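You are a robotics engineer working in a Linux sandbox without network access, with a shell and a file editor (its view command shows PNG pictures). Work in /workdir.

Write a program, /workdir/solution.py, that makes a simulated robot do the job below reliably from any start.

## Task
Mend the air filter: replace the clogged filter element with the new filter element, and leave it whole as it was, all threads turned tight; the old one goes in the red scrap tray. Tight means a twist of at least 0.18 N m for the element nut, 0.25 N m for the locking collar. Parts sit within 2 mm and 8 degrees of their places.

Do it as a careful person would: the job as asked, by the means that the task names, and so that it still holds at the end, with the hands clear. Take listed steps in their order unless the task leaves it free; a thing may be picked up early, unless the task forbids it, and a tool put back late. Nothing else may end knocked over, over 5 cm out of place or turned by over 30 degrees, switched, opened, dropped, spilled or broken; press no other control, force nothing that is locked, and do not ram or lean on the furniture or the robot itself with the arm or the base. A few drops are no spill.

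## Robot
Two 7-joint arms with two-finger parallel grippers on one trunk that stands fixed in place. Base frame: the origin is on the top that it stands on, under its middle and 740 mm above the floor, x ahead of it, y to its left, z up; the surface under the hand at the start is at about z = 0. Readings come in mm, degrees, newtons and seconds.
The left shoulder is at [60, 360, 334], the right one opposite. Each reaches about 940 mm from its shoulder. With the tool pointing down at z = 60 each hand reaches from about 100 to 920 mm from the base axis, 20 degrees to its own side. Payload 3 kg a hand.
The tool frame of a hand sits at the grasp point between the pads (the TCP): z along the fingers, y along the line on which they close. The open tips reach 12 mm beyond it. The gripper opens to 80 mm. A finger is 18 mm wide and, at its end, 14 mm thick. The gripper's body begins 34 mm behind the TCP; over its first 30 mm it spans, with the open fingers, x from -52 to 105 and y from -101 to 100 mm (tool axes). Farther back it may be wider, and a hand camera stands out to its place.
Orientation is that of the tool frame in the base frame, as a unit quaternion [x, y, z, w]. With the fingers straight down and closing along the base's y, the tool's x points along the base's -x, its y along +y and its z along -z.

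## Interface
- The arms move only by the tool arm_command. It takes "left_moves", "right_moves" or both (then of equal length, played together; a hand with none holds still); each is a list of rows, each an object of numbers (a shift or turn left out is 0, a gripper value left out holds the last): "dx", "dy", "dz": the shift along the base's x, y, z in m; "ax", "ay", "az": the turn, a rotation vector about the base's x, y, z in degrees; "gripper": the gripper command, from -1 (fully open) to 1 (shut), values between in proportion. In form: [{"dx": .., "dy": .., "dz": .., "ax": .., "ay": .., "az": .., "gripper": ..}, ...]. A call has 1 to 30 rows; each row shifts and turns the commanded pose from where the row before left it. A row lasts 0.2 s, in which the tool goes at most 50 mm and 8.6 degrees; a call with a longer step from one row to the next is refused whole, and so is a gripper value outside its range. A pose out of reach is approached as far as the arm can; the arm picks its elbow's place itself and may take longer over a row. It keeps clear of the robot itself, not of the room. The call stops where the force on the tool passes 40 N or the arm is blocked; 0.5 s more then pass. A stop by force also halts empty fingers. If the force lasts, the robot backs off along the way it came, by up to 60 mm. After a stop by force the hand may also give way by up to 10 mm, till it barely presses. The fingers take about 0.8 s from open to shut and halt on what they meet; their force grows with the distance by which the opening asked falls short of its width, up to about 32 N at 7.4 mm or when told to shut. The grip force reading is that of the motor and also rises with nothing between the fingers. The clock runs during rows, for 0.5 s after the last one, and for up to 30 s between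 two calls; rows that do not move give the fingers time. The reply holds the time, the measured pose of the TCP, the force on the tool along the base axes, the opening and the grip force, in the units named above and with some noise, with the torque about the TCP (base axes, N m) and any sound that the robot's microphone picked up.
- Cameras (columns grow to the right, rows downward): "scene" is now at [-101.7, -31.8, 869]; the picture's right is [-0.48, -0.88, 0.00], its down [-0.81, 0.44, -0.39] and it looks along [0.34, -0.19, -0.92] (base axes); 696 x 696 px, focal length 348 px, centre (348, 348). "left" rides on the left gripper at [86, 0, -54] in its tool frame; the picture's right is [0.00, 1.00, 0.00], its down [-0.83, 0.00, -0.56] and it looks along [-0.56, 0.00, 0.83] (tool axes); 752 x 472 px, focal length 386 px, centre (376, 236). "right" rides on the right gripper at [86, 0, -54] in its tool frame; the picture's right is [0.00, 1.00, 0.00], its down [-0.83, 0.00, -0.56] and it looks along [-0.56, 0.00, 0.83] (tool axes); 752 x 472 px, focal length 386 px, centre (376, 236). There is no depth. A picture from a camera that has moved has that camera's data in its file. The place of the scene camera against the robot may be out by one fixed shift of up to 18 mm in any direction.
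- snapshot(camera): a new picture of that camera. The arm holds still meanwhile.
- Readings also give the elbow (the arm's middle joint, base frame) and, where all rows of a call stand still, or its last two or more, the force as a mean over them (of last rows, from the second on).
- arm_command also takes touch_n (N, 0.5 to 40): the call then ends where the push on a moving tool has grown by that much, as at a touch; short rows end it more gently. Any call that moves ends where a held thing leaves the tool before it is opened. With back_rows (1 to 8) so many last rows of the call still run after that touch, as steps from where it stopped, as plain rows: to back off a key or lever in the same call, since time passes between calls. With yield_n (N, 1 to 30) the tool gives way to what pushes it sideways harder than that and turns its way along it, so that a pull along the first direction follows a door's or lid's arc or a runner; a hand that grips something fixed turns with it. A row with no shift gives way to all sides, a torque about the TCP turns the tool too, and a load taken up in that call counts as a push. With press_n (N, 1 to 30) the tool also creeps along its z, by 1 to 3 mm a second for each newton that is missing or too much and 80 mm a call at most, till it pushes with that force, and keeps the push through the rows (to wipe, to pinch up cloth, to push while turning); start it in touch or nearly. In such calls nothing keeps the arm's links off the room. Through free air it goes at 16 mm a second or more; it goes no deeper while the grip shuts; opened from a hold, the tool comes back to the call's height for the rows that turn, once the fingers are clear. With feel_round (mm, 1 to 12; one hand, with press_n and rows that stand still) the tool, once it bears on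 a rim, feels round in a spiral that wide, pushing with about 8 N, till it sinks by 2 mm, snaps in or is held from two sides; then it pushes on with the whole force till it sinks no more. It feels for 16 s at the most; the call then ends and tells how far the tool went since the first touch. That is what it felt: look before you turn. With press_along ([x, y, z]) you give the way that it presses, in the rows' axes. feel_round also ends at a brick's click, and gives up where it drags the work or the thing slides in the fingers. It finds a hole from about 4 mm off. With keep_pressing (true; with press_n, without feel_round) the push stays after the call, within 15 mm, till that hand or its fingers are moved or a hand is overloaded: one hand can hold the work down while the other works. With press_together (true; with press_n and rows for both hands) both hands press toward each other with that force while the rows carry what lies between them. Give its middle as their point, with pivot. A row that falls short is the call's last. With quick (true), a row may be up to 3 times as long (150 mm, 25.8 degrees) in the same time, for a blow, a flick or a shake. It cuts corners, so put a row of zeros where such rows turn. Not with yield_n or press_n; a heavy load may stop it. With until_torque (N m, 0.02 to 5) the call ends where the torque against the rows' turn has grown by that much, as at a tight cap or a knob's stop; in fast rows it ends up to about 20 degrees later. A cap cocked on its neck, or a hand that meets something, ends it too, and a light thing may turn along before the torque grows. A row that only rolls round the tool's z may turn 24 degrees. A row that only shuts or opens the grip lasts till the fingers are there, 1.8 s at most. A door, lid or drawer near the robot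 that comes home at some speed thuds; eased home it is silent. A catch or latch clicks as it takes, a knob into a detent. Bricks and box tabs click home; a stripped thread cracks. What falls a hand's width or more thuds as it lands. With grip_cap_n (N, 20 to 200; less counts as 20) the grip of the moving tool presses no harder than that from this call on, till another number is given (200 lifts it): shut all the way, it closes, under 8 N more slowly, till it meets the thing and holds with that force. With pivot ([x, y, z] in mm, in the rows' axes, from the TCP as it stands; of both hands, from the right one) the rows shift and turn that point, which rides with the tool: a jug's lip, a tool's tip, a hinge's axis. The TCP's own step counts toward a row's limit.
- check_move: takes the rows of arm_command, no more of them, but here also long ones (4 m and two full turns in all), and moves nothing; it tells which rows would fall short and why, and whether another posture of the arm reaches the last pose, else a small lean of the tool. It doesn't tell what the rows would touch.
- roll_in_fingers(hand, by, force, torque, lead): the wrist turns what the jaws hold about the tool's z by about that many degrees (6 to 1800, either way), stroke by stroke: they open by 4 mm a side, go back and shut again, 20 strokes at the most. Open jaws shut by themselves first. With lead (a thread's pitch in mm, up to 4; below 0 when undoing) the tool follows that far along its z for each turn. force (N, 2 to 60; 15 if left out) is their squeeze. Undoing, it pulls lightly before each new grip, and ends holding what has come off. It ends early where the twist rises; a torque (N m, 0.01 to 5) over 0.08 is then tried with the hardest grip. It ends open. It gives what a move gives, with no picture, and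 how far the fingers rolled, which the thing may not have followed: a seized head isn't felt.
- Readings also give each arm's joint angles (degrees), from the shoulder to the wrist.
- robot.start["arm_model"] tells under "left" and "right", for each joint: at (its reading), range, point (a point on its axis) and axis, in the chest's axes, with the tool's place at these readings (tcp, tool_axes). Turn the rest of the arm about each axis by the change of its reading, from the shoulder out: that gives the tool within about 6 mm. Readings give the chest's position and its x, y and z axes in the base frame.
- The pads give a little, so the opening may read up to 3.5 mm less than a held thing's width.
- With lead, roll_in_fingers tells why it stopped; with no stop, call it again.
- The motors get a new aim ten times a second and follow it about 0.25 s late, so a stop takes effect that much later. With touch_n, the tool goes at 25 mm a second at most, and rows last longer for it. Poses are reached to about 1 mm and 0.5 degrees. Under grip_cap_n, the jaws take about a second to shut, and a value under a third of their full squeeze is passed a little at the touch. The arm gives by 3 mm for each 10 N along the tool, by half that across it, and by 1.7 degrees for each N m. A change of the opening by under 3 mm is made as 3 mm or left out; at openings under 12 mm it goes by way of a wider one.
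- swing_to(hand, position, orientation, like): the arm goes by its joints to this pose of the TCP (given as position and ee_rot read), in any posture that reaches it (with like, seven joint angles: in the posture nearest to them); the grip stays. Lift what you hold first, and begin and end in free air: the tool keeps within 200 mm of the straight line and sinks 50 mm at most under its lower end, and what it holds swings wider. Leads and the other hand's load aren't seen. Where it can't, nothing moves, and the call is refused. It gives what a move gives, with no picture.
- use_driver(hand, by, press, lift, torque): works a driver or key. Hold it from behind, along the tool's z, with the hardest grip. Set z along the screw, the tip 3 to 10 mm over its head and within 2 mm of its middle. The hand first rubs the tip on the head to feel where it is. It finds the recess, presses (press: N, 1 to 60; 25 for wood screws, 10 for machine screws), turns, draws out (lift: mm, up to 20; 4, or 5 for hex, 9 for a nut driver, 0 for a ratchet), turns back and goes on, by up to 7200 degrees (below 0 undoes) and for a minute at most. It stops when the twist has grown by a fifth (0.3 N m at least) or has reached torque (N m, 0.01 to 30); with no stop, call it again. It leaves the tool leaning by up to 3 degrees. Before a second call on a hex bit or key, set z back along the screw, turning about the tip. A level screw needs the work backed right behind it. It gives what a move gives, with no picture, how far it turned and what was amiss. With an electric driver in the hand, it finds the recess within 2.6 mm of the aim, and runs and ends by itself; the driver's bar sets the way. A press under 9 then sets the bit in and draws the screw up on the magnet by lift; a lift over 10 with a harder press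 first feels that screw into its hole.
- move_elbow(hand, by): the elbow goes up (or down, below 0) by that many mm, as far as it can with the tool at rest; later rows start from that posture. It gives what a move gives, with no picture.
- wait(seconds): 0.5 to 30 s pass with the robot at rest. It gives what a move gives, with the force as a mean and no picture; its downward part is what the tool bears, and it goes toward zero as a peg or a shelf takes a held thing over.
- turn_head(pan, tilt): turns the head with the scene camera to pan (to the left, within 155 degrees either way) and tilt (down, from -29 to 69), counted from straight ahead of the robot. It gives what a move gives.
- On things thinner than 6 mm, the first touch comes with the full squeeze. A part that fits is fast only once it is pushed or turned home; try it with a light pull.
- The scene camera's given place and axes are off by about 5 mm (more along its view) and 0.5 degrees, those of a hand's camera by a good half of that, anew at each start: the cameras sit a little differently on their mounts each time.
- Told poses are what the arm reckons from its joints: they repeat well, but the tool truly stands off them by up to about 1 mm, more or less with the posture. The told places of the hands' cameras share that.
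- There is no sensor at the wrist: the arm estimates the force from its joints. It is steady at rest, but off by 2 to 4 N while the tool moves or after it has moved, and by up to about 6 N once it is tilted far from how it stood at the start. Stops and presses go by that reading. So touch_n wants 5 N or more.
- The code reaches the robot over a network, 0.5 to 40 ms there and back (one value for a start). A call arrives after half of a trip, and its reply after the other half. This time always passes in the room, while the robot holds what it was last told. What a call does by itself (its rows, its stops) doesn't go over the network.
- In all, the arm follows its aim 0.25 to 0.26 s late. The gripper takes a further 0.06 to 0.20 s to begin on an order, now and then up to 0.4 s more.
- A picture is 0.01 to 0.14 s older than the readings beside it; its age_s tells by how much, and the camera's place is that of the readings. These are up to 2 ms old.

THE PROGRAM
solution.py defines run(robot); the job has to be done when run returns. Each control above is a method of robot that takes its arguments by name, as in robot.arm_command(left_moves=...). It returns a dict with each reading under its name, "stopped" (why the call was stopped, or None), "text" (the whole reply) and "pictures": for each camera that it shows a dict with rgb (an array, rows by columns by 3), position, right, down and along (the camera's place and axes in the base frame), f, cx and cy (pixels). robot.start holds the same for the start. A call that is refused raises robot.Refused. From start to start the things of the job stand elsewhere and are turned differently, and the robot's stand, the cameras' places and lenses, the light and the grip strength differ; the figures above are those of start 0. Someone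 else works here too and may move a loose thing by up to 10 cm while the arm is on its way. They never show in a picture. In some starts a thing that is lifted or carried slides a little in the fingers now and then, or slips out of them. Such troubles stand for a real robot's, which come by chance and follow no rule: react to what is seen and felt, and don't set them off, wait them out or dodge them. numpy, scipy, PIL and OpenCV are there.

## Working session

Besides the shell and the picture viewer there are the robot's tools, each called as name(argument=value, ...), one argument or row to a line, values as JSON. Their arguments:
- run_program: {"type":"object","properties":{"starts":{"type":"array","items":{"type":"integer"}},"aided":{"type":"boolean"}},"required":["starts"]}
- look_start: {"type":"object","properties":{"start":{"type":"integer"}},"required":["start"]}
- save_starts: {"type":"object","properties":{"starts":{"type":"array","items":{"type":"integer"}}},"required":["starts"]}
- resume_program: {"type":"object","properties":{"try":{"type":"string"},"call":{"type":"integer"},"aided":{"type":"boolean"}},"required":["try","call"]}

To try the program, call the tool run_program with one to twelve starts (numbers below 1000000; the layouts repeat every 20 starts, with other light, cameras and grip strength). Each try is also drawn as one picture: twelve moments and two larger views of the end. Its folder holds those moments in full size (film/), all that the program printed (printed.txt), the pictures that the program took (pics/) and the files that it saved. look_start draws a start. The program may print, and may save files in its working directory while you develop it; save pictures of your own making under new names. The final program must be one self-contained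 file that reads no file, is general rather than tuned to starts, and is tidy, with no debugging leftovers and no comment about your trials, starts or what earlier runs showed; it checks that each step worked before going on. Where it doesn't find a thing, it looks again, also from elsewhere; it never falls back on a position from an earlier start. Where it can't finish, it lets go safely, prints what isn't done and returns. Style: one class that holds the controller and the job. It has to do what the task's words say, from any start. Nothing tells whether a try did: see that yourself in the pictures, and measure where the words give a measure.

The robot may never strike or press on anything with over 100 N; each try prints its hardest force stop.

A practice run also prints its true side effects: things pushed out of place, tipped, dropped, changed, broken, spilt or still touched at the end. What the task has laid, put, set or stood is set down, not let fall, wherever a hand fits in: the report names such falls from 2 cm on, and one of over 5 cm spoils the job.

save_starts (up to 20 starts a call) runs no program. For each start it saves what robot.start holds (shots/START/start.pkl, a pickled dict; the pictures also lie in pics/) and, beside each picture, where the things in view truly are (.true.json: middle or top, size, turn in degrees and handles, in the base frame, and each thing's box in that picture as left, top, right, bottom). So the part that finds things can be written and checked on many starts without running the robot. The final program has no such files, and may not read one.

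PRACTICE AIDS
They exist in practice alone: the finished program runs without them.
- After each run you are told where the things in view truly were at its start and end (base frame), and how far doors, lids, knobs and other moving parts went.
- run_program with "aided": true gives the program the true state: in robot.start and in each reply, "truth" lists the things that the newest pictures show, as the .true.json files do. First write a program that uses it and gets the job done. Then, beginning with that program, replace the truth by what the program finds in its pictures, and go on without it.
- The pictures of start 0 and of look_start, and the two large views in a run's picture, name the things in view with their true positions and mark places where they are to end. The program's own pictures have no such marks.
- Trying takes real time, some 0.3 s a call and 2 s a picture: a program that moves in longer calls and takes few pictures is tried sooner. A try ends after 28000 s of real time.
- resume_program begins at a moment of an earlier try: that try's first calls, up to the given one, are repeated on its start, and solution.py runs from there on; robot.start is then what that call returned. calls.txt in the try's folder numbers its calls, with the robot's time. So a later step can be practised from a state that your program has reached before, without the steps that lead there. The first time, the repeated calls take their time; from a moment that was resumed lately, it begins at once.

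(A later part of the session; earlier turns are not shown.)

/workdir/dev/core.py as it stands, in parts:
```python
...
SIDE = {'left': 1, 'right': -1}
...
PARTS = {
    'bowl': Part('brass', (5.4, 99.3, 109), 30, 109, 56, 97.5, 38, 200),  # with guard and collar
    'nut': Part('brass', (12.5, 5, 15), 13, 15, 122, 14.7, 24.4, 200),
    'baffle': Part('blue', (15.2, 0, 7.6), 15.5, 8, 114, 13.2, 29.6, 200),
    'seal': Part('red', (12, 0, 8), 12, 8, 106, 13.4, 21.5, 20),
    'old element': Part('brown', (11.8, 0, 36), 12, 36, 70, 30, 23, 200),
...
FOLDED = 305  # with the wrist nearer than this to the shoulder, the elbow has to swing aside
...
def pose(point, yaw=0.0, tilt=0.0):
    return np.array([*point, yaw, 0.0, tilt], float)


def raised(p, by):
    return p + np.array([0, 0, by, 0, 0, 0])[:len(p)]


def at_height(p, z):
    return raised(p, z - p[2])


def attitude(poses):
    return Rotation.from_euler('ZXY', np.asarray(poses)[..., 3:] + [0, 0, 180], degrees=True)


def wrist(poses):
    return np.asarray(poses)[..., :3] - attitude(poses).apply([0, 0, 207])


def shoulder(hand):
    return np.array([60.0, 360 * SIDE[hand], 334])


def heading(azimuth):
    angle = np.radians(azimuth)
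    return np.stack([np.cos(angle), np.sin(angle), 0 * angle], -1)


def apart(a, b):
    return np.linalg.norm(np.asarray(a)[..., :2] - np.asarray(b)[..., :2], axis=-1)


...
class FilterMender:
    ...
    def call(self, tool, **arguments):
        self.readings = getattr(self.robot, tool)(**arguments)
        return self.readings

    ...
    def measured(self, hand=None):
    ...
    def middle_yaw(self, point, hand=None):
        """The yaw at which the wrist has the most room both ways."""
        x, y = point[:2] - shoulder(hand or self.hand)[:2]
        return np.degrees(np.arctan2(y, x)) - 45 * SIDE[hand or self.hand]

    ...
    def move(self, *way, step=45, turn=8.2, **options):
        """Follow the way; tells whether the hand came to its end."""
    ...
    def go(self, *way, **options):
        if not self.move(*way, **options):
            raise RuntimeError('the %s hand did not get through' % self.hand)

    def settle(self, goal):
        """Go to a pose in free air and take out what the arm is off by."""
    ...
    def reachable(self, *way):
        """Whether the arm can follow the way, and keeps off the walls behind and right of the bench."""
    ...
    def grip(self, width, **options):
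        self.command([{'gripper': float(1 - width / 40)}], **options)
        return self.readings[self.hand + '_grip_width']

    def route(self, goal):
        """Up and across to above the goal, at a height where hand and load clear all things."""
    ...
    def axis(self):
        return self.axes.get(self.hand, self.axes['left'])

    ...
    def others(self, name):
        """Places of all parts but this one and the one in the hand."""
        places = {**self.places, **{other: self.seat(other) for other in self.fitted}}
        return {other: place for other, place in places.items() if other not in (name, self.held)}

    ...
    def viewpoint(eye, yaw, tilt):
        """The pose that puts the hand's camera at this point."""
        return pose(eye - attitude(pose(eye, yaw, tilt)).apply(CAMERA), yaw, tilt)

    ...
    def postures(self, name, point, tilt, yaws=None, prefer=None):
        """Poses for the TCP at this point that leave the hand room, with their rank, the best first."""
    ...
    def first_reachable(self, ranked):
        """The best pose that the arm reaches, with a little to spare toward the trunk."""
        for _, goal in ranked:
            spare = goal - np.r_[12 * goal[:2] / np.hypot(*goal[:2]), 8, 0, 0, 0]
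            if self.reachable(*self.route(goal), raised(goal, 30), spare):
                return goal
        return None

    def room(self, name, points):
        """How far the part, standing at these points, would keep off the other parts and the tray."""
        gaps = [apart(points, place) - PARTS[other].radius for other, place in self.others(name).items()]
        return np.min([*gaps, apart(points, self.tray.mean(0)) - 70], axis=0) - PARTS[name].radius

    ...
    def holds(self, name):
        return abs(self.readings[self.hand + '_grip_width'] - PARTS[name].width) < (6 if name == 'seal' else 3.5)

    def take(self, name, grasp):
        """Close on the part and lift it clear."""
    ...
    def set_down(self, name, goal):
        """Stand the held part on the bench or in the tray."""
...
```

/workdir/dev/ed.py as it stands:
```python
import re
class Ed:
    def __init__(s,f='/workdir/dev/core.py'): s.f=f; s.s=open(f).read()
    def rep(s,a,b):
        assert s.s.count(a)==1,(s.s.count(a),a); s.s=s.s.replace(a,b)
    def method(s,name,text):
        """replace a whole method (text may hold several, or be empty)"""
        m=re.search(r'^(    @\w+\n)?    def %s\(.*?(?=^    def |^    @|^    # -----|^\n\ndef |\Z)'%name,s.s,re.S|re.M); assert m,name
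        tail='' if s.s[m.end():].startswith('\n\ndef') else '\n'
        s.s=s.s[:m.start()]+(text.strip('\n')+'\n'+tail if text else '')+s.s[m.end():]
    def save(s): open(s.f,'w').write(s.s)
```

```bash
cd /workdir; cat > /tmp/e.py <<'E'
import sys; sys.path.insert(0,'/workdir/dev')
from ed import Ed
e=Ed()
e.rep('''    def use(self, hand):''','''    def come_clear(self):
        """Rise from wherever the hand has stopped; an arm that has wound itself up is swung free."""
        here = self.aim[self.hand] = self.measured()
        self.move(at_height(here, max(here[2], 290)), step=15)
        home = pose([380, 60 * SIDE[self.hand], 380], -43 * SIDE[self.hand])
        if not self.reachable(home):
            self.call('swing_to', hand=self.hand, position=home[:3].tolist(),
                      orientation=attitude(home).as_quat().tolist(), like=EASY_JOINTS)
            self.aim[self.hand] = self.measured()

    def use(self, hand):''')
e.rep('''FINGER_ROW = 325 ''','''EASY_JOINTS = [43, -15, 0, 125, 0, 60, 0]  # elbow on top, wrist straight
FINGER_ROW = 325 ''')
e.method('empty_hand','''
    def empty_hand(self):
        """Set down whatever is still held, and rise."""
        name = self.held
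        self.call('wait', seconds=1.0)
        if name and self.holds(name) and name not in self.fitted:
            self.come_clear()
            self.set_down(name, 'bench')
        else:
            self.held = None
            self.grip(min(80, max(50, self.readings[self.hand + '_grip_width'] + 15)))
        self.come_clear()
''')
e.rep('''                ranked.append((min(room, 20) - abs(yaw - prefer) / 30 - 6 * misses, goal))''',
'''                folded = apart(wrist(goal), shoulder(self.hand)) < FOLDED
                ranked.append((min(room, 20) - abs(yaw - prefer) / 30 - 6 * misses - 12 * folded, goal))''')
e.rep('''        tall = name == 'bowl'
        spare = [free - 25, apart(cells, self.axis) - (150 if tall else 115),
                 apart(cells, self.tray.mean(0)) - (170 if tall else 115)]
        spare += [apart(cells, place) - (140 if tall or other == 'bowl' else 62)
                  for other, place in self.others(name).items() if other not in self.fitted]
        lack = np.maximum(-np.min(spare, axis=0), 0)
        cost = apart(cells, self.axis) + 3 * lack + 3 * np.maximum(170 - cells[:, 0], 0)
        usable = ((lack < 40) & (free > 12) & (self.room(name, cells) > 20) & (cells[:, 0] > 140)
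                  & (apart(cells, shoulder('left')) > FOLDED + 8))
''','''        wide = name == 'bowl' or self.held == name and abs(self.level) > 15
        spare = [free - 25, apart(cells, self.axis) - (150 if wide else 115),
                 apart(cells, self.tray.mean(0)) - (170 if wide else 115), cells[:, 0] - 180]
        spare += [apart(cells, place) - (140 if wide or other == 'bowl' else 62)
                  for other, place in self.others(name).items() if other not in self.fitted]
        cost = apart(cells, self.axis) - 4 * np.minimum(np.min(spare, axis=0), 0)
        usable = ((free > 12) & (self.room(name, cells) > 20) & (apart(cells, self.axis) > 100)
                  & (cells[:, 0] > 150) & (apart(cells, shoulder('left')) > FOLDED + 8))
''')
e.rep("len(chosen) < 24 and","len(chosen) < 40 and")
e.rep("if not (-50 < point[0] < 680 and abs(point[1]) < 500):","if not (-50 < point[0] < 680 and -500 < point[1] < self.axis[1] + 300):")
e.rep('''            for height in (115, 210):''','''            for height in (115, 210, 320):''')
e.rep('''goal = self.viewpoint(raised(guess, height) - 0.8 * height * heading(yaw), yaw, 0)''','''goal = self.viewpoint(raised(guess, height) - min(0.8 * height, 180) * heading(yaw), yaw, 0)''')
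e.method('pick_up','''
    def grasps(self, name, middle, axis):
        """Ways to take a part as it lies: their rank, the pose, and the tilt that turns the part most upright."""
        part = PARTS[name]
        _, bottom, top = part.mark
        floor = middle[2] - (top - bottom) / 2 * abs(axis[2]) - part.width / 2 * np.hypot(*axis[:2])
        point = middle + min(part.grip - (bottom + top) / 2, (top - bottom) / 2 + 1.5) * axis
        yaws = np.degrees(np.arctan2(axis[1], axis[0])) + np.arange(-450, 451, 15)
        yaws = [yaw for yaw in yaws if abs(yaw - self.middle_yaw(point)) < 155]
        for tilt in (-20, -10, 0, 15, 30, 45):
            tips = 12 * np.cos(np.radians(tilt)) + 9 * abs(np.sin(np.radians(tilt)))
            for rank, grasp in self.postures(name, at_height(point, max(point[2], floor + tips + 1.5)), tilt, yaws):
                lean = np.degrees(np.arctan2(axis @ heading(grasp[3]), axis[2]))
                askew = np.degrees(np.arcsin(abs(axis @ heading(grasp[3] + 90))))
                level = np.clip(tilt - lean, -66 if name == 'bowl' else -25, 50)
                left = abs(tilt - lean - level)
                if askew < 35 and left < 80:
                    yield min(rank, 12) - (left + askew) / 2 - max(abs(tilt), abs(level)) / 10, grasp, level

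    def pick_up(self, name, middle, axis):
        """Take a part as it lies, in such a way that the hand can turn it upright."""
        ends = (axis, -axis) if axis[2] < 0.3 and name != 'bowl' else (axis,)
        for hand in SIDE:
            self.use(hand)
            options = [option for end in ends for option in self.grasps(name, middle, end)]
            for rank, grasp, level in sorted(options, key=lambda option: -option[0]):
                if self.first_reachable([(rank, grasp)]) is not None:
                    self.missed.append(grasp)
                    self.grip(PARTS[name].width + 22)
                    self.go(*self.route(grasp))
                    self.settle(raised(grasp, 30))
                    self.take(name, grasp)
                    self.level = level
                    return True
        return False
''')
e.rep('''        self.use('left')
        self.grip(80)
        decoys = []''','''        self.come_clear()
        self.use('left')
        self.grip(80)
        decoys = []''')
e.save()
E
python /tmp/e.py; for s in 89 83; do echo == $s; grep '!! DROP\|!! FAIL\|inspect\|pick_up\|>> take bowl\|done.*bowl' runs/039_start$s/log.txt | sed 's/  */ /g; s/array//g' | cut -c1-150 | tail -14; done
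```

```text
== 89
 623 848.6 !! DROP bowl at [279.3 9.2 242.4] w 0.0
 623 848.6 !! FAIL in fit : the left hand did not get through
 642 868.0 inspect bowl [329.9 178.2 21. ] p054 (([326.3, 176.9, 18.6]), [0.0, 0.0, 1.0]) true [310.0, 131.0, 24.0] 96
 650 881.0 >> take bowl [324.9 173. 18.9 70. 0. 30. ] left
 652 884.3 !! FAIL in take : the fingers did not close on the bowl
 671 907.0 inspect bowl [326.2 176.2 21. ] p059 (([326.1, 174.9, 18.8]), [0.0, 0.0, 1.0]) true [310.0, 129.0, 24.0] 96
 677 918.6 >> take bowl [324.8 170.9 19.1 73. 0. 30. ] left
 679 921.5 !! FAIL in take : the fingers did not close on the bowl
 698 944.6 inspect bowl [325.9 174.6 21. ] p064 (([325.7, 172.9, 18.7]), [0.0, 0.0, 1.0]) true [312.0, 127.0, 24.0] 96
 703 951.7 >> take bowl [ 324.7 168.9 19. -105. 0. -20. ] left
 706 955.9 pick_up True level 45.0
 731 981.3 inspect bowl [367.6 117.6 104.2] p070 (([365.8, 116.6, 103.9]), [0.0, 0.0, 1.0]) true [366.0, 118.0, 55.0] 0
 745 989.8 >> take bowl [ 365.7 116.5 97.5 -143.5 0. 0. ] left
 757 1010.6 done {'bowl': ([280.0, 10.0, 111.0], -86.0, 0)}
== 83
 284 310.5 >> take bowl [279.6 10.9 153.5 -57.8 0. 0. ] left
 301 334.9 done {'bowl': ([324.0, 152.0, 55.0], -85.0, 0)}
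 600 782.5 >> take bowl [324.2 152.3 97.5 -38.7 0. 0. ] left
 606 790.3 !! DROP bowl at [279. 11. 242.3] w 0.0
 606 790.3 !! FAIL in fit : the left hand did not get through
 659 835.1 inspect bowl [283.5 -20.3 21. ] p048 None true [300.0, -7.0, 172.0] 28
 681 862.0 inspect bowl [277.4 40.4 21. ] p055 None true [274.0, -13.0, 172.0] 26
 709 881.6 !! FAIL in search : the bowl was not found
 731 905.3 inspect bowl [275.7 -4.1 226.2] p070 None true [274.0, -13.0, 172.0] 26
 744 922.9 inspect bowl [280.6 38.7 21. ] p074 None true [274.0, -13.0, 172.0] 26
 759 939.5 inspect bowl [278.9 12.7 160.2] p079 (([279.5, 10.5, 160.9]), [0.0, 0.0, 1.0]) true [280.0, 10.0, 111.0] 0
 759 939.5 done {'bowl': ([280.0, 10.0, 111.0], -150.0, 0)}
```

```bash
cd /workdir && cat dev/mk.sh && wc -l dev/core.py && sed -n 1,420p dev/core.py
```

```text
#!/bin/sh
cd /workdir; cat dev/core.py dev/debug.py $1 > solution.py; python -m py_compile solution.py
1223 dev/core.py
"""Mend the air filter: swap the clogged element for the new one and close the filter again.

Lengths are in mm and angles in degrees. A pose is [x, y, z, yaw, roll, tilt] of a TCP. With all
three angles 0 the fingers point down and the hand's camera is on the robot's side; tilt lifts the
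camera's side of the hand. The place of a part is the middle of its underside.
"""
from collections import namedtuple

import cv2
import numpy as np
from scipy.optimize import least_squares
from scipy.spatial.transform import Rotation

UP = np.array([0.0, 0.0, 1.0])
SIDE = {'left': 1, 'right': -1}
OTHER = {'left': 'right', 'right': 'left'}

# seat: height of the underside in the filter; grip: TCP over the underside; squeeze: grip force;
# mark: radius, bottom and top of the coloured cylinder by which the cameras know the part.
Part = namedtuple('Part', 'colour mark radius height seat grip width squeeze')
PARTS = {
    'bowl': Part('brass', (5.4, 99.3, 109), 30, 109, 56, 97.5, 38, 200),  # with guard and collar
    'nut': Part('brass', (12.5, 5, 15), 13, 15, 122, 14.7, 24.4, 200),
    'baffle': Part('blue', (15.2, 0, 7.6), 15.5, 8, 114, 13.2, 29.6, 200),
    'seal': Part('red', (12, 0, 8), 12, 8, 106, 13.4, 21.5, 20),
    'old element': Part('brown', (11.8, 0, 36), 12, 36, 70, 30, 23, 200),
    'new element': Part('white', (11.8, 0, 36), 12, 36, 70, 30, 23, 200),
}
HOUSING = ((62, 0, 11), (40, 11, 44), (26, 44, 56), (17, 56, 70), (4, 70, 128))  # radius, bottom, top
STUD_TOP = 128
TRAY_FLOOR, TRAY_RIM = 4, 22

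# grip: height of the TCP on it when tight; length: degrees from tight to free; twist: N m to tighten with.
Thread = namedtuple('Thread', 'width grip pitch length twist')
THREADS = {'collar': Thread(58, 61, 1.5, 1080, 0.5), 'nut': Thread(24.4, 136.7, 1.25, 1520, 0.28)}
NUT_SWING = 240
COLLAR_TILT = 79
LEAFLET_SLOPE = np.radians(54)

# Boxes in the tool frame (lowest corner, highest corner): palm, body, camera and wrist.
HAND = (((-35, -101, -44), (32, 101, -34)), ((-52, -101, -110), (32, 101, -42)),
        ((32, -45, -80), (105, 45, -34)), ((-50, -50, -280), (50, 50, -110)))
CAMERA = np.array([86.0, 0.0, -54.0])
FOLDED = 305  # with the wrist nearer than this to the shoulder, the elbow has to swing aside
EASY_JOINTS = [43, -15, 0, 125, 0, 60, 0]  # elbow on top, wrist straight
FINGER_ROW = 325  # the fingers fill a hand's picture from this row down

CELL = 4
GRID = np.stack(np.meshgrid(np.arange(-60, 700, CELL), np.arange(-520, 520, CELL), 0.0,
                            indexing='ij'), -1)[:, :, 0]

View = namedtuple('View', 'eye axes focal centre charts')


def pose(point, yaw=0.0, tilt=0.0):
    return np.array([*point, yaw, 0.0, tilt], float)


def raised(p, by):
    return p + np.array([0, 0, by, 0, 0, 0])[:len(p)]


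def at_height(p, z):
    return raised(p, z - p[2])


def attitude(poses):
    return Rotation.from_euler('ZXY', np.asarray(poses)[..., 3:] + [0, 0, 180], degrees=True)


def wrist(poses):
    return np.asarray(poses)[..., :3] - attitude(poses).apply([0, 0, 207])


def shoulder(hand):
    return np.array([60.0, 360 * SIDE[hand], 334])


def heading(azimuth):
    angle = np.radians(azimuth)
    return np.stack([np.cos(angle), np.sin(angle), 0 * angle], -1)


def apart(a, b):
    return np.linalg.norm(np.asarray(a)[..., :2] - np.asarray(b)[..., :2], axis=-1)


def ramp(values, low, high):
    return np.clip((values - low) / (high - low), 0, 1)


def disc(radius):
    return cv2.getStructuringElement(cv2.MORPH_ELLIPSE, (2 * int(radius) + 1,) * 2)


def cylinder(base, radius, bottom, top, axis=UP, rings=2, count=32):
    """Points on rings round a cylinder."""
    across = np.cross(axis, [1, 0, 0] if abs(axis[0]) < 0.7 else [0, 1, 0])
    across /= np.linalg.norm(across)
    ring = radius * heading(np.arange(count) * 360 / count) @ [across, np.cross(axis, across), axis]
    return np.vstack([base + ring + along * axis for along in np.linspace(bottom, top, rings)])


def project(view, points):
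    local = (points - view.eye) @ view.axes.T
    return view.centre + view.focal * local[..., :2] / np.maximum(local[..., 2:], 5)


def ground(view, pixels, z):
    """Where the rays through these pixels come down to the height z."""
    flat = (pixels - view.centre) / view.focal
    rays = np.concatenate([flat, np.ones_like(flat[..., :1])], -1) @ view.axes
    return view.eye + rays * (z - view.eye[2]) / np.minimum(rays[..., 2:], -0.02)


def outline(view, points):
    return cv2.convexHull(project(view, points).astype(np.float32))[:, 0]


def sample(view, colour, points):
    """How much of the colour the picture shows at these points; nan outside it."""
    pixels = project(view, points).astype(np.float32).reshape(len(points), -1, 2)
    values = cv2.remap(view.charts[colour], pixels, None, cv2.INTER_NEAREST, borderValue=np.nan)
    return values.reshape(points.shape[:-1])


def blobs(mask):
    return cv2.findContours(mask.astype(np.uint8), cv2.RETR_EXTERNAL, cv2.CHAIN_APPROX_NONE)[0]


class FilterMender:
    def __init__(self, robot):
        self.robot = robot
        self.readings = robot.start
        self.aim = {hand: np.zeros(6) for hand in SIDE}
        for hand in SIDE:
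            self.aim[hand] = self.measured(hand)
        self.hand = 'left'                    # the hand at work; the other one rests
        self.held = None
        self.level = 0.0                      # tilt of the hand at which the held part is upright
        self.mount = {hand: np.zeros(6) for hand in SIDE}  # corrections of the cameras' places
        self.wood = {}                        # the bench's hue in each camera
        self.axes = {}                        # foot of the filter's axis, as each hand finds it
        self.fitted = ['old element', 'seal', 'baffle', 'nut', 'bowl']
        self.places = {}                      # loose parts
        self.parked = {}                      # where they were set down
        self.awkward = []                     # places where a part could not be taken
        self.tray = None                      # corners of the tray's rim
        self.free = None                      # mm to the nearest thing, for each cell of the bench
        self.fixtures = np.zeros((0, 3))      # points on the leaflet and on other work
        self.leaflet = None
        self.wall = 630                       # x of the wall behind the bench
        self.bowl_turn = 0.0
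        self.undone = {'collar': 0, 'nut': 0}  # degrees from tight
        self.loose = set()                    # threads that were felt to be free
        self.missed = []                      # grasps that failed
        self.retries = 16

    # ------------------------------------------------------------------ motion

    def call(self, tool, **arguments):
        self.readings = getattr(self.robot, tool)(**arguments)
        return self.readings

    def command(self, rows, **options):
        return self.call('arm_command', **{self.hand + '_moves': rows}, **options)

    def measured(self, hand=None):
        hand = hand or self.hand
        point = self.readings[hand + '_position']
        turn = Rotation.from_quat(self.readings[hand + '_ee_rot'])
        yaw, roll, tilt = (turn * Rotation.from_euler('y', 180, degrees=True)).as_euler('ZXY', degrees=True)
        near = self.aim[hand][3]
        if tilt < 60:
            near = self.middle_yaw(point, hand) + SIDE[hand] * (self.readings[hand + '_joint angles'][6] + 45)
        return np.array([*point, yaw + 360 * round((near - yaw) / 360), roll, tilt])

    def middle_yaw(self, point, hand=None):
        """The yaw at which the wrist has the most room both ways."""
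        x, y = point[:2] - shoulder(hand or self.hand)[:2]
        return np.degrees(np.arctan2(y, x)) - 45 * SIDE[hand or self.hand]

    def rows(self, way, step, turn):
        poses = [self.aim[self.hand]]
        for goal in way:
            change = goal - poses[-1]
            count = np.ceil(max(np.linalg.norm(change[:3]) / step, np.linalg.norm(change[3:]) / turn) - 1e-3)
            poses.extend(np.linspace(poses[-1], goal, int(count) + 1)[1:])
        if len(poses) == 1:
            return [{}]
        turns = attitude(poses)
        steps = np.hstack([np.diff(poses, axis=0)[:, :3] / 1000,
                           (turns[1:] * turns[:-1].inv()).as_rotvec(degrees=True)])
        return [dict(zip(('dx', 'dy', 'dz', 'ax', 'ay', 'az'), map(float, row))) for row in steps]

    def move(self, *way, step=45, turn=8.2, **options):
        """Follow the way; tells whether the hand came to its end."""
        rows = self.rows(way, step, turn)
        arrived = True
        while rows and arrived:
            reply = self.command(rows[:30], **options)
            arrived = not reply['stopped'] and 'out of reach' not in reply['text']
            rows = rows[30:]
        self.aim[self.hand] = way[-1]
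        error = np.abs(self.measured() - way[-1]).max()
        if error > 2.5 or not arrived:
            self.aim[self.hand] = self.measured()
        return arrived and error < 8

    def go(self, *way, **options):
        if not self.move(*way, **options):
            raise RuntimeError('the %s hand did not get through' % self.hand)

    def settle(self, goal):
        """Go to a pose in free air and take out what the arm is off by."""
        self.go(goal)
        for _ in range(4):
            error = self.measured() - goal
            if np.linalg.norm(error[:2]) < 0.5 and np.abs(error[2:]).max() < 0.9:
                break
            self.aim[self.hand] = self.measured()
            self.go(goal)

    def reachable(self, *way):
        """Whether the arm can follow the way, and keeps off the walls behind and right of the bench."""
        wrists = wrist(np.linspace([self.aim[self.hand], *way[:-1]], way, 5)[1:].reshape(-1, 6))
        if wrists[:, 0].max() > self.wall - 110 or self.hand == 'right' and self.elbow_out(wrists).max() > 60:
            return False
        rows = self.rows(way, 600, 40)
        try:
            return 'fall short' not in self.robot.check_move(**{self.hand + '_moves': rows})['text']
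        except self.robot.Refused:
            return False

    def elbow_out(self, wrists):
        """How far the elbow stands out beside the shoulder with the wrist at these points."""
        x, y, z = (wrists - shoulder(self.hand)).T
        ahead = np.hypot(x, y) - 88
        span = np.hypot(ahead, z)
        bend = np.arccos(np.clip((span ** 2 + 326 ** 2 - 393 ** 2) / (2 * 326 * span), -1, 1))
        return SIDE[self.hand] * 326 * np.cos(bend + np.arctan2(z, ahead)) * y / np.hypot(x, y)

    def grip(self, width, **options):
        self.command([{'gripper': float(1 - width / 40)}], **options)
        return self.readings[self.hand + '_grip_width']

    def route(self, goal):
        """Up and across to above the goal, at a height where hand and load clear all things."""
        lowest = 145 + (PARTS[self.held].grip if self.held else 20) + 40 * ('bowl' in self.fitted)
        start = self.aim[self.hand]
        for height in np.arange(lowest, 340, 25):
            way = [at_height(start, max(start[2], height)), at_height(goal, max(goal[2], height))]
            if all(self.clearance(step, 80, self.fixtures) > 12 for step in np.linspace(*way, 8)):
                break
        return way

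    def raise_elbow(self):
        """Keep the elbow on top, away from walls and leaflet."""
        if self.readings[self.hand + '_elbow'][2] < 565:
            self.call('move_elbow', hand=self.hand, by=150)

    def come_clear(self):
        """Rise from wherever the hand has stopped; an arm that has wound itself up is swung free."""
        here = self.aim[self.hand] = self.measured()
        self.move(at_height(here, max(here[2], 290)), step=15)
        home = pose([380, 60 * SIDE[self.hand], 380], -43 * SIDE[self.hand])
        if not self.reachable(home):
            self.call('swing_to', hand=self.hand, position=home[:3].tolist(),
                      orientation=attitude(home).as_quat().tolist(), like=EASY_JOINTS)
            self.aim[self.hand] = self.measured()

    def use(self, hand):
        """Put the other hand away and work with this one; both go in a wide arc round their shoulders."""
        self.hand = OTHER[hand]
        here, rest = self.aim[self.hand], pose([480, 360 * SIDE[self.hand], 600])
        if np.abs(here - rest).max() > 10:
            inside = here[0] < 400 and here[1] * SIDE[self.hand] < 250
            bend = [pose([450, 140 * SIDE[self.hand], 430])] if inside else []
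            self.go(at_height(here, max(here[2], 290)), *bend, rest)
        self.hand = hand
        if self.aim[hand][2] > 580:
            self.go(pose([450, 140 * SIDE[hand], 430]))

    # ------------------------------------------------------------------ vision

    def snapshot(self):
        picture = self.robot.snapshot(camera=self.hand)['pictures'][self.hand]
        axes = np.array([picture['right'], picture['down'], picture['along']], float)
        view = View(np.array(picture['position'], float), axes, picture['f'],
                    np.array([picture['cx'], picture['cy']]) - 0.5, {})
        logs = np.log(cv2.GaussianBlur(picture['rgb'].astype(np.float32), (0, 0), 0.8) + 6)
        tones = np.dstack([logs[..., 0] - logs[..., 1], logs[..., 1] - logs[..., 2], logs.mean(2)])
        few = tones[:320:4, ::4].reshape(-1, 3)
        if self.hand not in self.wood:
            self.wood[self.hand] = np.median(few[few[:, 1] > np.percentile(few[:, 1], 40)], axis=0)
        wood = self.wood[self.hand]
        for _ in range(2):
            like = few[apart(few, wood) < 0.06]
            wood = np.median(like, axis=0) if len(like) > 500 else wood
        warm, yellow, light = np.moveaxis(tones - wood, 2, 0)
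        grey = -warm - yellow
        red, blue, dark = ramp(warm, 0.35, 0.55), ramp(grey, 0.65, 0.95), ramp(-light, 0.55, 0.85)
        view.charts.update(
            red=red * ramp(-yellow, -0.2, -0.1), blue=blue,
            brass=ramp(yellow, 0.12, 0.3) * (1 - red),
            white=ramp(grey, 0.11, 0.22) * (1 - blue) * (1 - dark),
            black=ramp(grey, 0.05, 0.15) * (1 - blue) * dark,
            brown=ramp(warm, 0.07, 0.15) * (1 - red) * ramp(-light, 0.25, 0.55) * ramp(-yellow, -0.3, -0.2),
            wood=ramp(-np.hypot(warm, 0.8 * yellow), -0.12, -0.07) * ramp(light, -1.1, -0.8))
        return self.corrected(view, self.mount[self.hand])

    @staticmethod
    def corrected(view, mount):
        return view._replace(eye=view.eye + mount[:3] @ view.axes,
                             axes=Rotation.from_rotvec(mount[3:], degrees=True).as_matrix() @ view.axes)

    def match(self, view, name, place, reach, axis=UP):
        """Slide the part's outline over its colour; gives the best place and how well it fits."""
        radius, bottom, top = PARTS[name].mark
        chart = view.charts[PARTS[name].colour]
        quality = 0.0
        for limit in (reach, min(reach, 3)):
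            middle = place + axis * (bottom + top) / 2
            depth = (middle - view.eye) @ view.axes[2]
            pixel = project(view, middle)
            if depth < 50 or np.any(np.abs(pixel - view.centre) > view.centre):
                return place, 0.0
            edge = outline(view, cylinder(place, radius, bottom, top, axis))
            band, pad = max(2, round(2 * view.focal / depth)), int(limit * view.focal / depth) + 2
            corner = np.floor(edge.min(0)) - band - 1
            size = (edge.max(0) - corner + band + 3).astype(int)
            shape = np.zeros(4 * size[::-1], np.uint8)
            cv2.fillConvexPoly(shape, np.round(4 * (edge - corner) + 1.5).astype(np.int32), 255)
            shape = cv2.resize(shape, size, interpolation=cv2.INTER_AREA).astype(np.float32)
            inner, outer = shape - cv2.erode(shape, disc(band)), cv2.dilate(shape, disc(band)) - shape
            patch = cv2.warpAffine(chart, np.c_[np.eye(2), pad - corner], size + 2 * pad)
            score = cv2.matchTemplate(patch, inner / inner.sum() - outer / outer.sum(), cv2.TM_CCORR)
            _, quality, _, (u, v) = cv2.minMaxLoc(score[1:-1, 1:-1])
            shift = np.array([u + 1.0 - pad, v + 1.0 - pad])
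            for i, (a, b, c) in enumerate((score[v + 1, u:u + 3], score[v:v + 3, u + 1])):
                shift[i] += np.clip((c - a) / (2 * max(2 * b - a - c, 1e-6)), -0.5, 0.5)
            place = place + ground(view, pixel + shift, middle[2]) - middle
        return place, quality

    def spot(self, view, name, least=0.4):
        """Places on the bench where the picture shows this part, the best fit first."""
        part = PARTS[name]
        radius, bottom, top = part.mark
        mask = cv2.morphologyEx(view.charts[part.colour], cv2.MORPH_CLOSE, disc(1)) > 0.5
        found = []
        for blob in blobs(mask):
            hull = cv2.convexHull(blob)
            area = cv2.contourArea(hull)
            if area < 25:
                continue
            middle = ground(view, (hull[:, 0].min(0) + hull[:, 0].max(0)) / 2, (bottom + top) / 2)
            place = at_height(middle, 0)
            if not self.open_bench(view, name, middle):
                continue
            if 0.3 < area / cv2.contourArea(outline(view, cylinder(place, *part.mark))) < 2.5:
                place, quality = self.match(view, name, place, 10)
                if quality > least and (name != 'bowl' or self.shows_collar(view, place)):
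                    found.append((place, quality))
        return sorted(found, key=lambda entry: -entry[1])

    def open_bench(self, view, name, point):
        """Whether the point lies on the bench and is seen beside the things that might mislead."""
        if not (-50 < point[0] < 680 and -500 < point[1] < self.axis[1] + 300):
            return False
        if name != 'bowl' and len(self.fixtures) and apart(self.fixtures[self.fixtures[:, 2] > 30], point).min() < 15:
            return False
        covers = [cylinder(self.axis, 40, 11, 44)] if name != 'bowl' else []
        covers += [cylinder(place, PARTS[other].radius, 0, PARTS[other].height)
                   for other, place in self.others(name).items() if PARTS[other].colour == PARTS[name].colour]
        if self.leaflet is not None and name != 'bowl':
            covers.append(self.leaflet[self.leaflet[:, 2] < view.eye[2] - 20])
        pixel = tuple(map(float, project(view, point)))
        return all(cv2.pointPolygonTest(outline(view, cover), pixel, False) < 0 for cover in covers)

    @staticmethod
    def shows_collar(view, place):
        ring = cylinder(place, 28.5, 8, 15)
        near = ring[(ring - place)[:, :2] @ (view.eye - place)[:2] > 0]
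        return np.nan_to_num(sample(view, 'black', near)).mean() > 0.35

    def spot_toppled(self, view):
        """Knob and axis of the bowl, wherever the picture shows it lying on its side."""
        ways = heading(np.arange(0, 360, 2))

        def share(colour, knob, alongs, acrosses, up):
            points = [knob - along * ways + across * np.cross(UP, ways) + up * UP
                      for along in alongs for across in acrosses]
            return np.mean(sample(view, colour, np.array(points)) > 0.3, axis=0)
        for blob in blobs(view.charts['brass'] > 0.5):
            knob = ground(view, blob[:, 0].mean(0), 21)
            if cv2.contourArea(blob) > 20 and self.open_bench(view, 'bowl', knob):
                score = (share('wood', knob, (35, 55, 75), (-38, -30, 30, 38), 5)
                         - share('wood', knob, (35, 55, 75), (-20, -10, 0, 10, 20), 5))
                score *= share('black', knob, (89, 96), (-16, -8, 0, 8, 16), 34) > 0.35
                if score.max() > 0.5:
                    way = (score > 0.85 * score.max()) @ ways
                    yield knob, way / np.linalg.norm(way) - 0.08 * UP

    def spot_tray(self, view):
        for blob in blobs(cv2.morphologyEx(view.charts['red'], cv2.MORPH_CLOSE, disc(2)) > 0.4):
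            if self.held == 'seal' and blob[:, 0, 1].max() > FINGER_ROW:
                continue
            rim = ground(view, blob[:, 0].astype(float), TRAY_RIM - 6)
            box = cv2.minAreaRect(rim[:, :2].astype(np.float32))
            if 88 < min(box[1]) and max(box[1]) < 135 and box[0][0] > -50:
                self.tray = np.c_[cv2.boxPoints(box), np.full(4, TRAY_RIM)]
                return True
        return False

    @staticmethod
    def in_tray(view, place):
        """Whether the picture shows the tray's red all round this place."""
        return np.nanmean(sample(view, 'red', cylinder(at_height(place[:3], TRAY_FLOOR), 19, 0, 0)) > 0.2) > 0.6

    def seated(self, view, name):
```

```bash
cd /workdir && sed -n 420,830p dev/core.py
```

```text
    def seated(self, view, name):
        """Whether the picture shows the part in its place in the filter."""
        lift = self.undone[name] / 360 * THREADS[name].pitch if name == 'nut' else 0
        place, quality = self.match(view, name, raised(self.seat(name), lift), 8)
        return quality > 0.25 and apart(place, self.axis) < 5

    def look(self):
        """Take a picture and bring the places of the loose things up to date."""
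        view = self.snapshot()
        seen = ['tray'] if self.spot_tray(view) else []
        for name in PARTS:
            if name in self.fitted or name == self.held:
                continue
            last = self.places.get(name)
            found = self.spot(view, name)
            if last is not None:
                place, quality = self.match(view, name, last, 6)
                found = [(place, quality)] if quality > 0.4 else [f for f in found if apart(f[0], last) < 140]
            if found:
                self.places[name] = found[0][0]
                seen.append(name)
        return view, seen

    # ------------------------------------------------------------------ the bench

    @property
    def axis(self):
        return self.axes.get(self.hand, self.axes['left'])

    def seat(self, name):
        return raised(self.axis, PARTS[name].seat)

    def others(self, name):
        """Places of all parts but this one and the one in the hand."""
        places = {**self.places, **{other: self.seat(other) for other in self.fitted}}
        return {other: place for other, place in places.items() if other not in (name, self.held)}

    @staticmethod
    def viewpoint(eye, yaw, tilt):
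        """The pose that puts the hand's camera at this point."""
        return pose(eye - attitude(pose(eye, yaw, tilt)).apply(CAMERA), yaw, tilt)

    def survey(self):
        """Look over the bench from above, and find the filter, the tray and the new element."""
        self.use('left')
        self.grip(80)
        seen, wood, red = (np.zeros(GRID.shape[:2], bool) for _ in range(3))
        for stations in (((240, 0, 34), (240, 0, 8)), ((260, 200, 30), (260, 200, 8)), ((300, -130, 30), (300, -130, 8))):
            views = []
            for x, y, tilt in stations:
                self.go(self.viewpoint(np.array([x, y, 520.0]), 0, tilt))
                view = self.snapshot()
                clear = project(view, GRID)[..., 1] < FINGER_ROW
                shown = sample(view, 'wood', GRID)
                seen |= clear & ~np.isnan(shown)
                wood |= clear & (shown > 0.5)
                red |= clear & (sample(view, 'red', GRID) > 0.3)
                self.spot_tray(view)
                views.append(view)
            things = seen & ~wood & ~red
            if self.find_filter(things, wood | red):
                break
        else:
            raise RuntimeError('the filter was not found')
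        self.map_bench(things, wood)
        for view in views:
            for place, _ in self.spot(self.corrected(view, self.mount['left']), 'new element')[:1]:
                self.places.setdefault('new element', place)
        if self.tray is None:
            self.find_tray()
        if 'new element' not in self.places:
            self.places['new element'] = at_height(self.search('new element')[0], 0)

    def find_filter(self, things, bare):
        """Try the islands of the filter's size, until one shows the bowl's brass knob."""
        def share(mask, kernel):
            return cv2.filter2D(mask.astype(np.float32), -1, kernel / kernel.sum(), borderType=cv2.BORDER_CONSTANT)
        ring = disc(95 / CELL) - np.pad(disc(75 / CELL), 95 // CELL - 75 // CELL)
        score = share(things, disc(40 / CELL)) * share(bare, ring)
        while score.max() > 0.55:
            guess = GRID.reshape(-1, 3)[score.argmax()]
            score[apart(GRID, guess) < 80] = 0
            if not self.reachable(pose(raised(guess, 260))):
                continue
            self.go(pose(raised(guess, 350)), pose(raised(guess, 260)) - [40, 0, 0, 0, 0, 0])
            view = self.snapshot()
            place, quality = self.match(view, 'bowl', raised(guess, PARTS['bowl'].seat), 35)
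            if quality > 0.3 and self.shows_collar(view, raised(place, -6)):
                self.calibrate(at_height(place, 0))
                return True
        return False

    def calibrate(self, guess):
        """See the knob from several sides: that gives the filter's axis and the camera's true place."""
        middle = PARTS['bowl'].seat + np.mean(PARTS['bowl'].mark[1:])
        self.mount[self.hand] = np.zeros(6)
        views, pixels = [], []
        for yaw, height, back in ((0, 290, 50), (0, 197, 0), (-88, 197, 0), (-176, 197, 0), (-176, 290, 50)):
            yaw *= SIDE[self.hand]
            goal = pose(raised(guess, height) - back * heading(yaw), yaw)
            if not self.reachable(goal):
                continue
            self.go(goal)
            view = self.snapshot()
            place, quality = self.match(view, 'bowl', raised(guess, PARTS['bowl'].seat), 16)
            if quality > 0.3:
                views.append(view)
                pixels.append(project(view, at_height(place, middle)))

        def errors(values):
            knob = np.array([*values[6:], middle])
            misses = [project(self.corrected(v, values[:6]), knob) - p for v, p in zip(views, pixels)]
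            return np.concatenate([*misses, values[:3] / 3, values[3:6] / 0.3])
        if len(views) < 3:
            raise RuntimeError('the knob of the bowl was not seen well')
        values = least_squares(errors, np.r_[np.zeros(6), guess[:2]], loss='soft_l1').x
        self.mount[self.hand] = values[:6]
        self.axes[self.hand] = np.array([*values[6:], 0.0])

    def map_bench(self, things, wood):
        """Note where the bench is bare, where the leaflet leans and where other work stands."""
        bare = cv2.morphologyEx(wood.astype(np.uint8), cv2.MORPH_CLOSE, disc(1))
        self.free = CELL * cv2.distanceTransform(np.pad(bare, 1), cv2.DIST_L2, 5)[1:-1, 1:-1]
        self.wall = GRID[self.free > 20][:, 0].max(initial=self.wall - 20) + 20
        things = things & (apart(GRID, self.axis) > 85) & (GRID[..., 0] > 170)
        things = cv2.morphologyEx(things.astype(np.uint8), cv2.MORPH_OPEN, disc(22 / CELL))
        points = [np.zeros((0, 3))]
        for blob in blobs(things):
            edge = GRID[blob[:, 0, 1], blob[:, 0, 0]]
            normals = heading(np.arange(-35, 35.1, 0.5))
            depths = normals @ edge.T
            touching = depths < depths.min(1, keepdims=True) + 6
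            best = touching.sum(1).argmax()
            normal, foot = normals[best], edge[touching[best]]
            along = np.cross(UP, normal)
            if np.ptp(foot @ along) > 280:
                slope = normal * np.cos(LEAFLET_SLOPE) + UP * np.sin(LEAFLET_SLOPE)
                self.leaflet = np.array([np.mean(foot @ normal) * normal + s * along + t * slope
                                         for t in np.arange(0, 340, 15)
                                         for s in np.arange(min(foot @ along) - 12, max(foot @ along) + 22, 15)])
                points.append(self.leaflet)
            else:
                points.extend(edge[::3] + z * UP for z in (10, 40, 70, 100))
        self.fixtures = np.vstack(points)

    def sweep(self, centre):
        """Pictures of the bench from many sides, beginning round this point."""
        spots = sorted(((x, y) for x in (120, 270, 420) for y in (-220, -70, 80, 230)),
                       key=lambda spot: apart(spot, centre))
        looks = [(centre, yaw) for yaw in (0, -90, -180)] + [(spot, yaw) for yaw in (0, -150) for spot in spots]
        for spot, yaw in looks:
            yaw *= SIDE[self.hand]
            way = self.route(pose(np.array([spot[0], spot[1], 310]) - 50 * heading(yaw), yaw))
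            if self.reachable(*way):
                self.go(*way)
                yield self.look()[0]

    def find_tray(self):
        if not any(map(self.spot_tray, self.sweep(self.axis))):
            raise RuntimeError('the tray was not found')

    def obstacles(self, name=None, housing=True):
        """Points on all things but the named part."""
        solids = [(self.axis, *size) for size in HOUSING] if housing else []
        for other, place in self.others(name).items():
            if other == 'bowl' and (housing or other not in self.fitted):
                solids += [(place, 30, 0, 17), (place, 24, 17, 84), (place, 19, 84, 107)]
            elif other not in self.fitted or housing:
                solids.append((place, PARTS[other].radius, 0, PARTS[other].height))
        points = [cylinder(*solid, rings=2 + int(solid[3] - solid[2]) // 15, count=8 + int(solid[1]) // 2)
                  for solid in solids]
        if self.tray is not None:
            points.append(np.linspace(self.tray, np.roll(self.tray, 1, 0), 10).reshape(-1, 3))
        return np.vstack([self.fixtures, *points])

    def clearance(self, goal, opening, points):
        """The least room between the points and the hand at this pose, with wrist and forearm."""
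        points = points[apart(points, goal) < 460]
        local = (points - goal[:3]) @ attitude(goal).as_matrix()
        fingers = ((-10, -opening / 2 - 20, -34), (10, opening / 2 + 20, 12))
        room = 100.0
        for low, high in (fingers, *HAND):
            outside = np.maximum(low - local, local - high)
            gaps = np.linalg.norm(np.maximum(outside, 0), axis=1) + np.minimum(outside.max(1), 0)
            room = gaps.min(initial=room)
        if goal[5] > 60:
            bulge = -90 * SIDE[self.hand]
            balls = goal[:3] + attitude(goal).apply([(60, 0, -207), (86, bulge, -207), (190, 0.8 * bulge, -235)])
        else:
            back = at_height(shoulder(self.hand) - wrist(goal), 0)
            back /= np.linalg.norm(back)
            balls = wrist(goal) + np.array([(0, 0, 0), (88, -90, 0), (88, 0, 0), (88, 90, 0), (190, -70, 30),
                                            (190, 70, 30)]) @ [back, np.cross(UP, back), UP]
        return (np.linalg.norm(points[:, None] - balls, axis=2) - 78).min(initial=room)

    def postures(self, name, point, tilt, yaws=None, prefer=None):
        """Poses for the TCP at this point that leave the hand room, with their rank, the best first."""
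        middle = self.middle_yaw(point)
        prefer = (self.aim[self.hand][3] + middle) / 2 if prefer is None else prefer
        points = self.obstacles(name, housing=apart(point, self.axis) > 5)
        ranked = []
        for yaw in middle + np.arange(-150, 151, 15) if yaws is None else yaws:
            goal = pose(point, yaw, tilt)
            room = self.clearance(goal, PARTS[name].width + 22, points)
            if room > 0:
                misses = sum(np.abs(goal - missed).max() < 25 for missed in self.missed)
                folded = apart(wrist(goal), shoulder(self.hand)) < FOLDED
                ranked.append((min(room, 20) - abs(yaw - prefer) / 30 - 6 * misses - 12 * folded, goal))
        return sorted(ranked, key=lambda entry: -entry[0])

    def first_reachable(self, ranked):
        """The best pose that the arm reaches, with a little to spare toward the trunk."""
        for _, goal in ranked:
            spare = goal - np.r_[12 * goal[:2] / np.hypot(*goal[:2]), 8, 0, 0, 0]
            if self.reachable(*self.route(goal), raised(goal, 30), spare):
                return goal
        return None

    def room(self, name, points):
        """How far the part, standing at these points, would keep off the other parts and the tray."""
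        gaps = [apart(points, place) - PARTS[other].radius for other, place in self.others(name).items()]
        return np.min([*gaps, apart(points, self.tray.mean(0)) - 70], axis=0) - PARTS[name].radius

    def parking(self, name):
        """Bare places where the part can stand out of the way and be taken again, the best first."""
        cells = GRID[::4, ::4].reshape(-1, 3)
        free = self.free[::4, ::4].ravel() - PARTS[name].radius
        wide = name == 'bowl' or self.held == name and abs(self.level) > 15
        spare = [free - 25, apart(cells, self.axis) - (150 if wide else 115),
                 apart(cells, self.tray.mean(0)) - (170 if wide else 115), cells[:, 0] - 180]
        spare += [apart(cells, place) - (140 if wide or other == 'bowl' else 62)
                  for other, place in self.others(name).items() if other not in self.fitted]
        cost = apart(cells, self.axis) - 4 * np.minimum(np.min(spare, axis=0), 0)
        usable = ((free > 12) & (self.room(name, cells) > 20) & (apart(cells, self.axis) > 100)
                  & (cells[:, 0] > 150) & (apart(cells, shoulder('left')) > FOLDED + 8))
        chosen = []
        for cell in cells[usable][np.argsort(cost[usable])]:
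            if len(chosen) < 40 and all(apart(cell, other) > 35 for other in chosen + self.awkward):
                chosen.append(cell)
        return chosen

    def release_pose(self, name, goal, tilt, yaw):
        """Where the TCP sets the part down in the filter, in the tray or on the bench."""
        part = PARTS[name]
        yaws = [yaw - self.bowl_turn] if name == 'bowl' and goal == 'filter' else None
        if goal == 'filter':
            places = [self.seat(name)]
        elif goal == 'tray':
            middle = at_height(self.tray.mean(0), TRAY_FLOOR)
            places = [middle] + [at_height(middle + 0.4 * (corner - middle), TRAY_FLOOR) for corner in self.tray]
        else:
            places = self.parking(name)
        for place in places:
            ranked = self.postures(name, raised(place, part.grip), tilt, yaws, yaw if name == 'bowl' else None)
            found = self.first_reachable([entry for entry in ranked if goal != 'bench' or entry[0] > 8])
            if found is not None:
                return found
        return None

    def plan(self, name, goal):
        """Choose the hand and the grasp with which the part can be both taken and set down."""
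        for hand in SIDE:
            self.use(hand)
            place = self.seat(name) if name in self.fitted else self.places[name]
            point = raised(place, PARTS[name].grip)
            prefer = self.middle_yaw(point) - NUT_SWING / 2 if name == 'nut' and name in self.fitted else None
            options = []
            for tilt in (0, -14, 14, -27, 27) if 'element' in name else (0,):
                options.append(self.postures(name, point, tilt, prefer=prefer))
            for least in (5, -100):
                for ranked in options:
                    for entry in [entry for entry in ranked if entry[0] > least]:
                        grasp = self.first_reachable([entry])
                        if grasp is None:
                            continue
                        if self.release_pose(name, goal, grasp[5], grasp[3]) is not None:
                            return grasp
                        if name != 'bowl':
                            break
        if name in self.parked:
            self.awkward.append(self.parked.pop(name))
        raise RuntimeError('no hand can bring the %s to the %s' % (name, goal))

    # ------------------------------------------------------------------ handling

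    def lookout(self, goal):
        """Go above the goal, a little back from it so that the camera sees it at a slant, and look."""
        above = self.route(goal)[1]
        eye = above[:3] + attitude(goal).apply(CAMERA)
        slant = (24 if self.held else 32) - min(goal[5], 0)
        back = np.clip(eye[2] * np.tan(np.radians(slant)) - apart(eye, goal), 0, 130)
        for share in (1, 0.5, 0):
            way = self.route(above - np.r_[share * back * heading(goal[3]), 0, 0, 0])
            if apart(wrist(way[1]), shoulder(self.hand)) > FOLDED and self.reachable(*way, above):
                break
        self.go(*way)
        self.raise_elbow()
        return self.look()

    def still_open(self, name, goal):
        """Whether the hand can get to this pose, as things and the arm now stand."""
        return self.first_reachable(self.postures(name, goal[:3], goal[5], [goal[3]])) is not None

    def approach(self, name, goal):
        """Bring the open hand just over the part, following it if it has been moved; gives the grasp."""
        part = PARTS[name]
        for _ in range(6):
            grasp = self.plan(name, goal)
            self.missed.append(grasp)
            hover = raised(grasp, part.height - part.grip + 28)
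            self.grip(part.width + 22)
            if name in self.fitted:
                self.go(*self.route(grasp))
                self.settle(at_height(hover, max(hover[2], STUD_TOP + 20)))
                return grasp
            self.lookout(grasp)
            if apart(self.places[name], grasp) > 12 or not self.still_open(name, grasp):
                continue
            self.go(*self.route(grasp), hover)
            if name not in self.look()[1]:
                raise RuntimeError('the %s is not where it was' % name)
            if apart(self.places[name], grasp) < 12:
                grasp[:2] = hover[:2] = self.places[name][:2]
                self.settle(hover)
                return grasp
        raise RuntimeError('the hand did not get to the %s' % name)

    def holds(self, name):
        return abs(self.readings[self.hand + '_grip_width'] - PARTS[name].width) < (6 if name == 'seal' else 3.5)

    def take(self, name, grasp):
        """Close on the part and lift it clear."""
        part = PARTS[name]
        if not self.move(grasp, step=5, touch_n=8) and self.measured()[2] > grasp[2] + 3:
            raise RuntimeError('the fingers did not get down to the %s' % name)
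        if name == 'nut' and name in self.fitted:
            self.undo(name, *self.nut_arc())
        else:
            self.grip(0, grip_cap_n=part.squeeze)
        if not self.holds(name):
            raise RuntimeError('the fingers did not close on the %s' % name)
        self.missed.clear()
        self.held, self.level = name, grasp[5]
        here = self.aim[self.hand]
        if name in self.fitted:
            if name == 'bowl' and not all(self.comes_up() or self.comes_up() for _ in range(4)):
                self.loose.clear()
                raise RuntimeError('the collar still holds the bowl')
            self.go(at_height(here, STUD_TOP + part.grip + (22 if name == 'bowl' else 6)), step=5, touch_n=15)
            self.loose.clear()
            self.fitted.remove(name)
        else:
            self.go(raised(here, 20), step=10)
        self.places[name] = at_height(here[:3], 0)

    def let_go(self):
        """Open the fingers and rise clear of what they held."""
        part = PARTS[self.held]
        self.grip(part.width + 20)
        self.held = None
        here = self.aim[self.hand]
        self.go(raised(here, part.height - part.grip + 28), step=15)

    def set_down(self, name, goal):
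        """Stand the held part on the bench or in the tray."""
        yaw = self.aim[self.hand][3]
        for _ in range(5):
            release = self.release_pose(name, goal, self.level, yaw)
            if release is None:
                raise RuntimeError('no place was found for the %s' % name)
            view, _ = self.lookout(release)
            if goal == 'tray':
                if not self.in_tray(view, release):
                    self.find_tray()
                    continue
                clear = cv2.pointPolygonTest(self.tray[:, :2].astype(np.float32), tuple(release[:2]), True) > 24
            else:
                clear = self.room(name, release) > 10
            if clear and self.still_open(name, release):
                break
        else:
            raise RuntimeError('no place stayed free for the %s' % name)
        self.go(*self.route(release), raised(release, 22), step=35)
        for _ in range(3):
            if self.holds(name) and self.measured()[2] > release[2] + 2.5:
                self.move(raised(release, -6), step=2, touch_n=6)
        if not self.holds(name) or self.measured()[2] > release[2] + 18:
            raise RuntimeError('the %s did not come down on the %s' % (name, goal))
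        if name == 'bowl':
            self.bowl_turn += release[3] - yaw
        self.places[name] = self.parked[name] = raised(release[:3], -PARTS[name].grip)
        self.let_go()

    def fit(self, name):
        """Slide the held part down over the stud onto its seat."""
        part = PARTS[name]
        yaw = self.aim[self.hand][3]
        release = self.release_pose(name, 'filter', self.level, yaw)
        if release is None:
            raise RuntimeError('the %s cannot be brought over the filter' % name)
        if name == 'nut':
            release = self.astride(name, self.nut_arc()[1], THREADS[name].length)
        self.go(*self.route(release))
        self.settle(at_height(release, STUD_TOP + part.grip + (24 if name == 'bowl' else 10)))
        self.move(raised(release, -6), step=2.5, touch_n=7)
        for _ in range(2):
            if name != 'nut' and self.holds(name) and self.measured()[2] > release[2] + 2.5:
                self.command([{}, {}], press_n=8, feel_round=5, press_along=[0, 0, -1])
                self.aim[self.hand] = self.measured()
        if not self.holds(name) or self.measured()[2] > release[2] + 9:
            raise RuntimeError('the %s did not go down over the stud' % name)
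```

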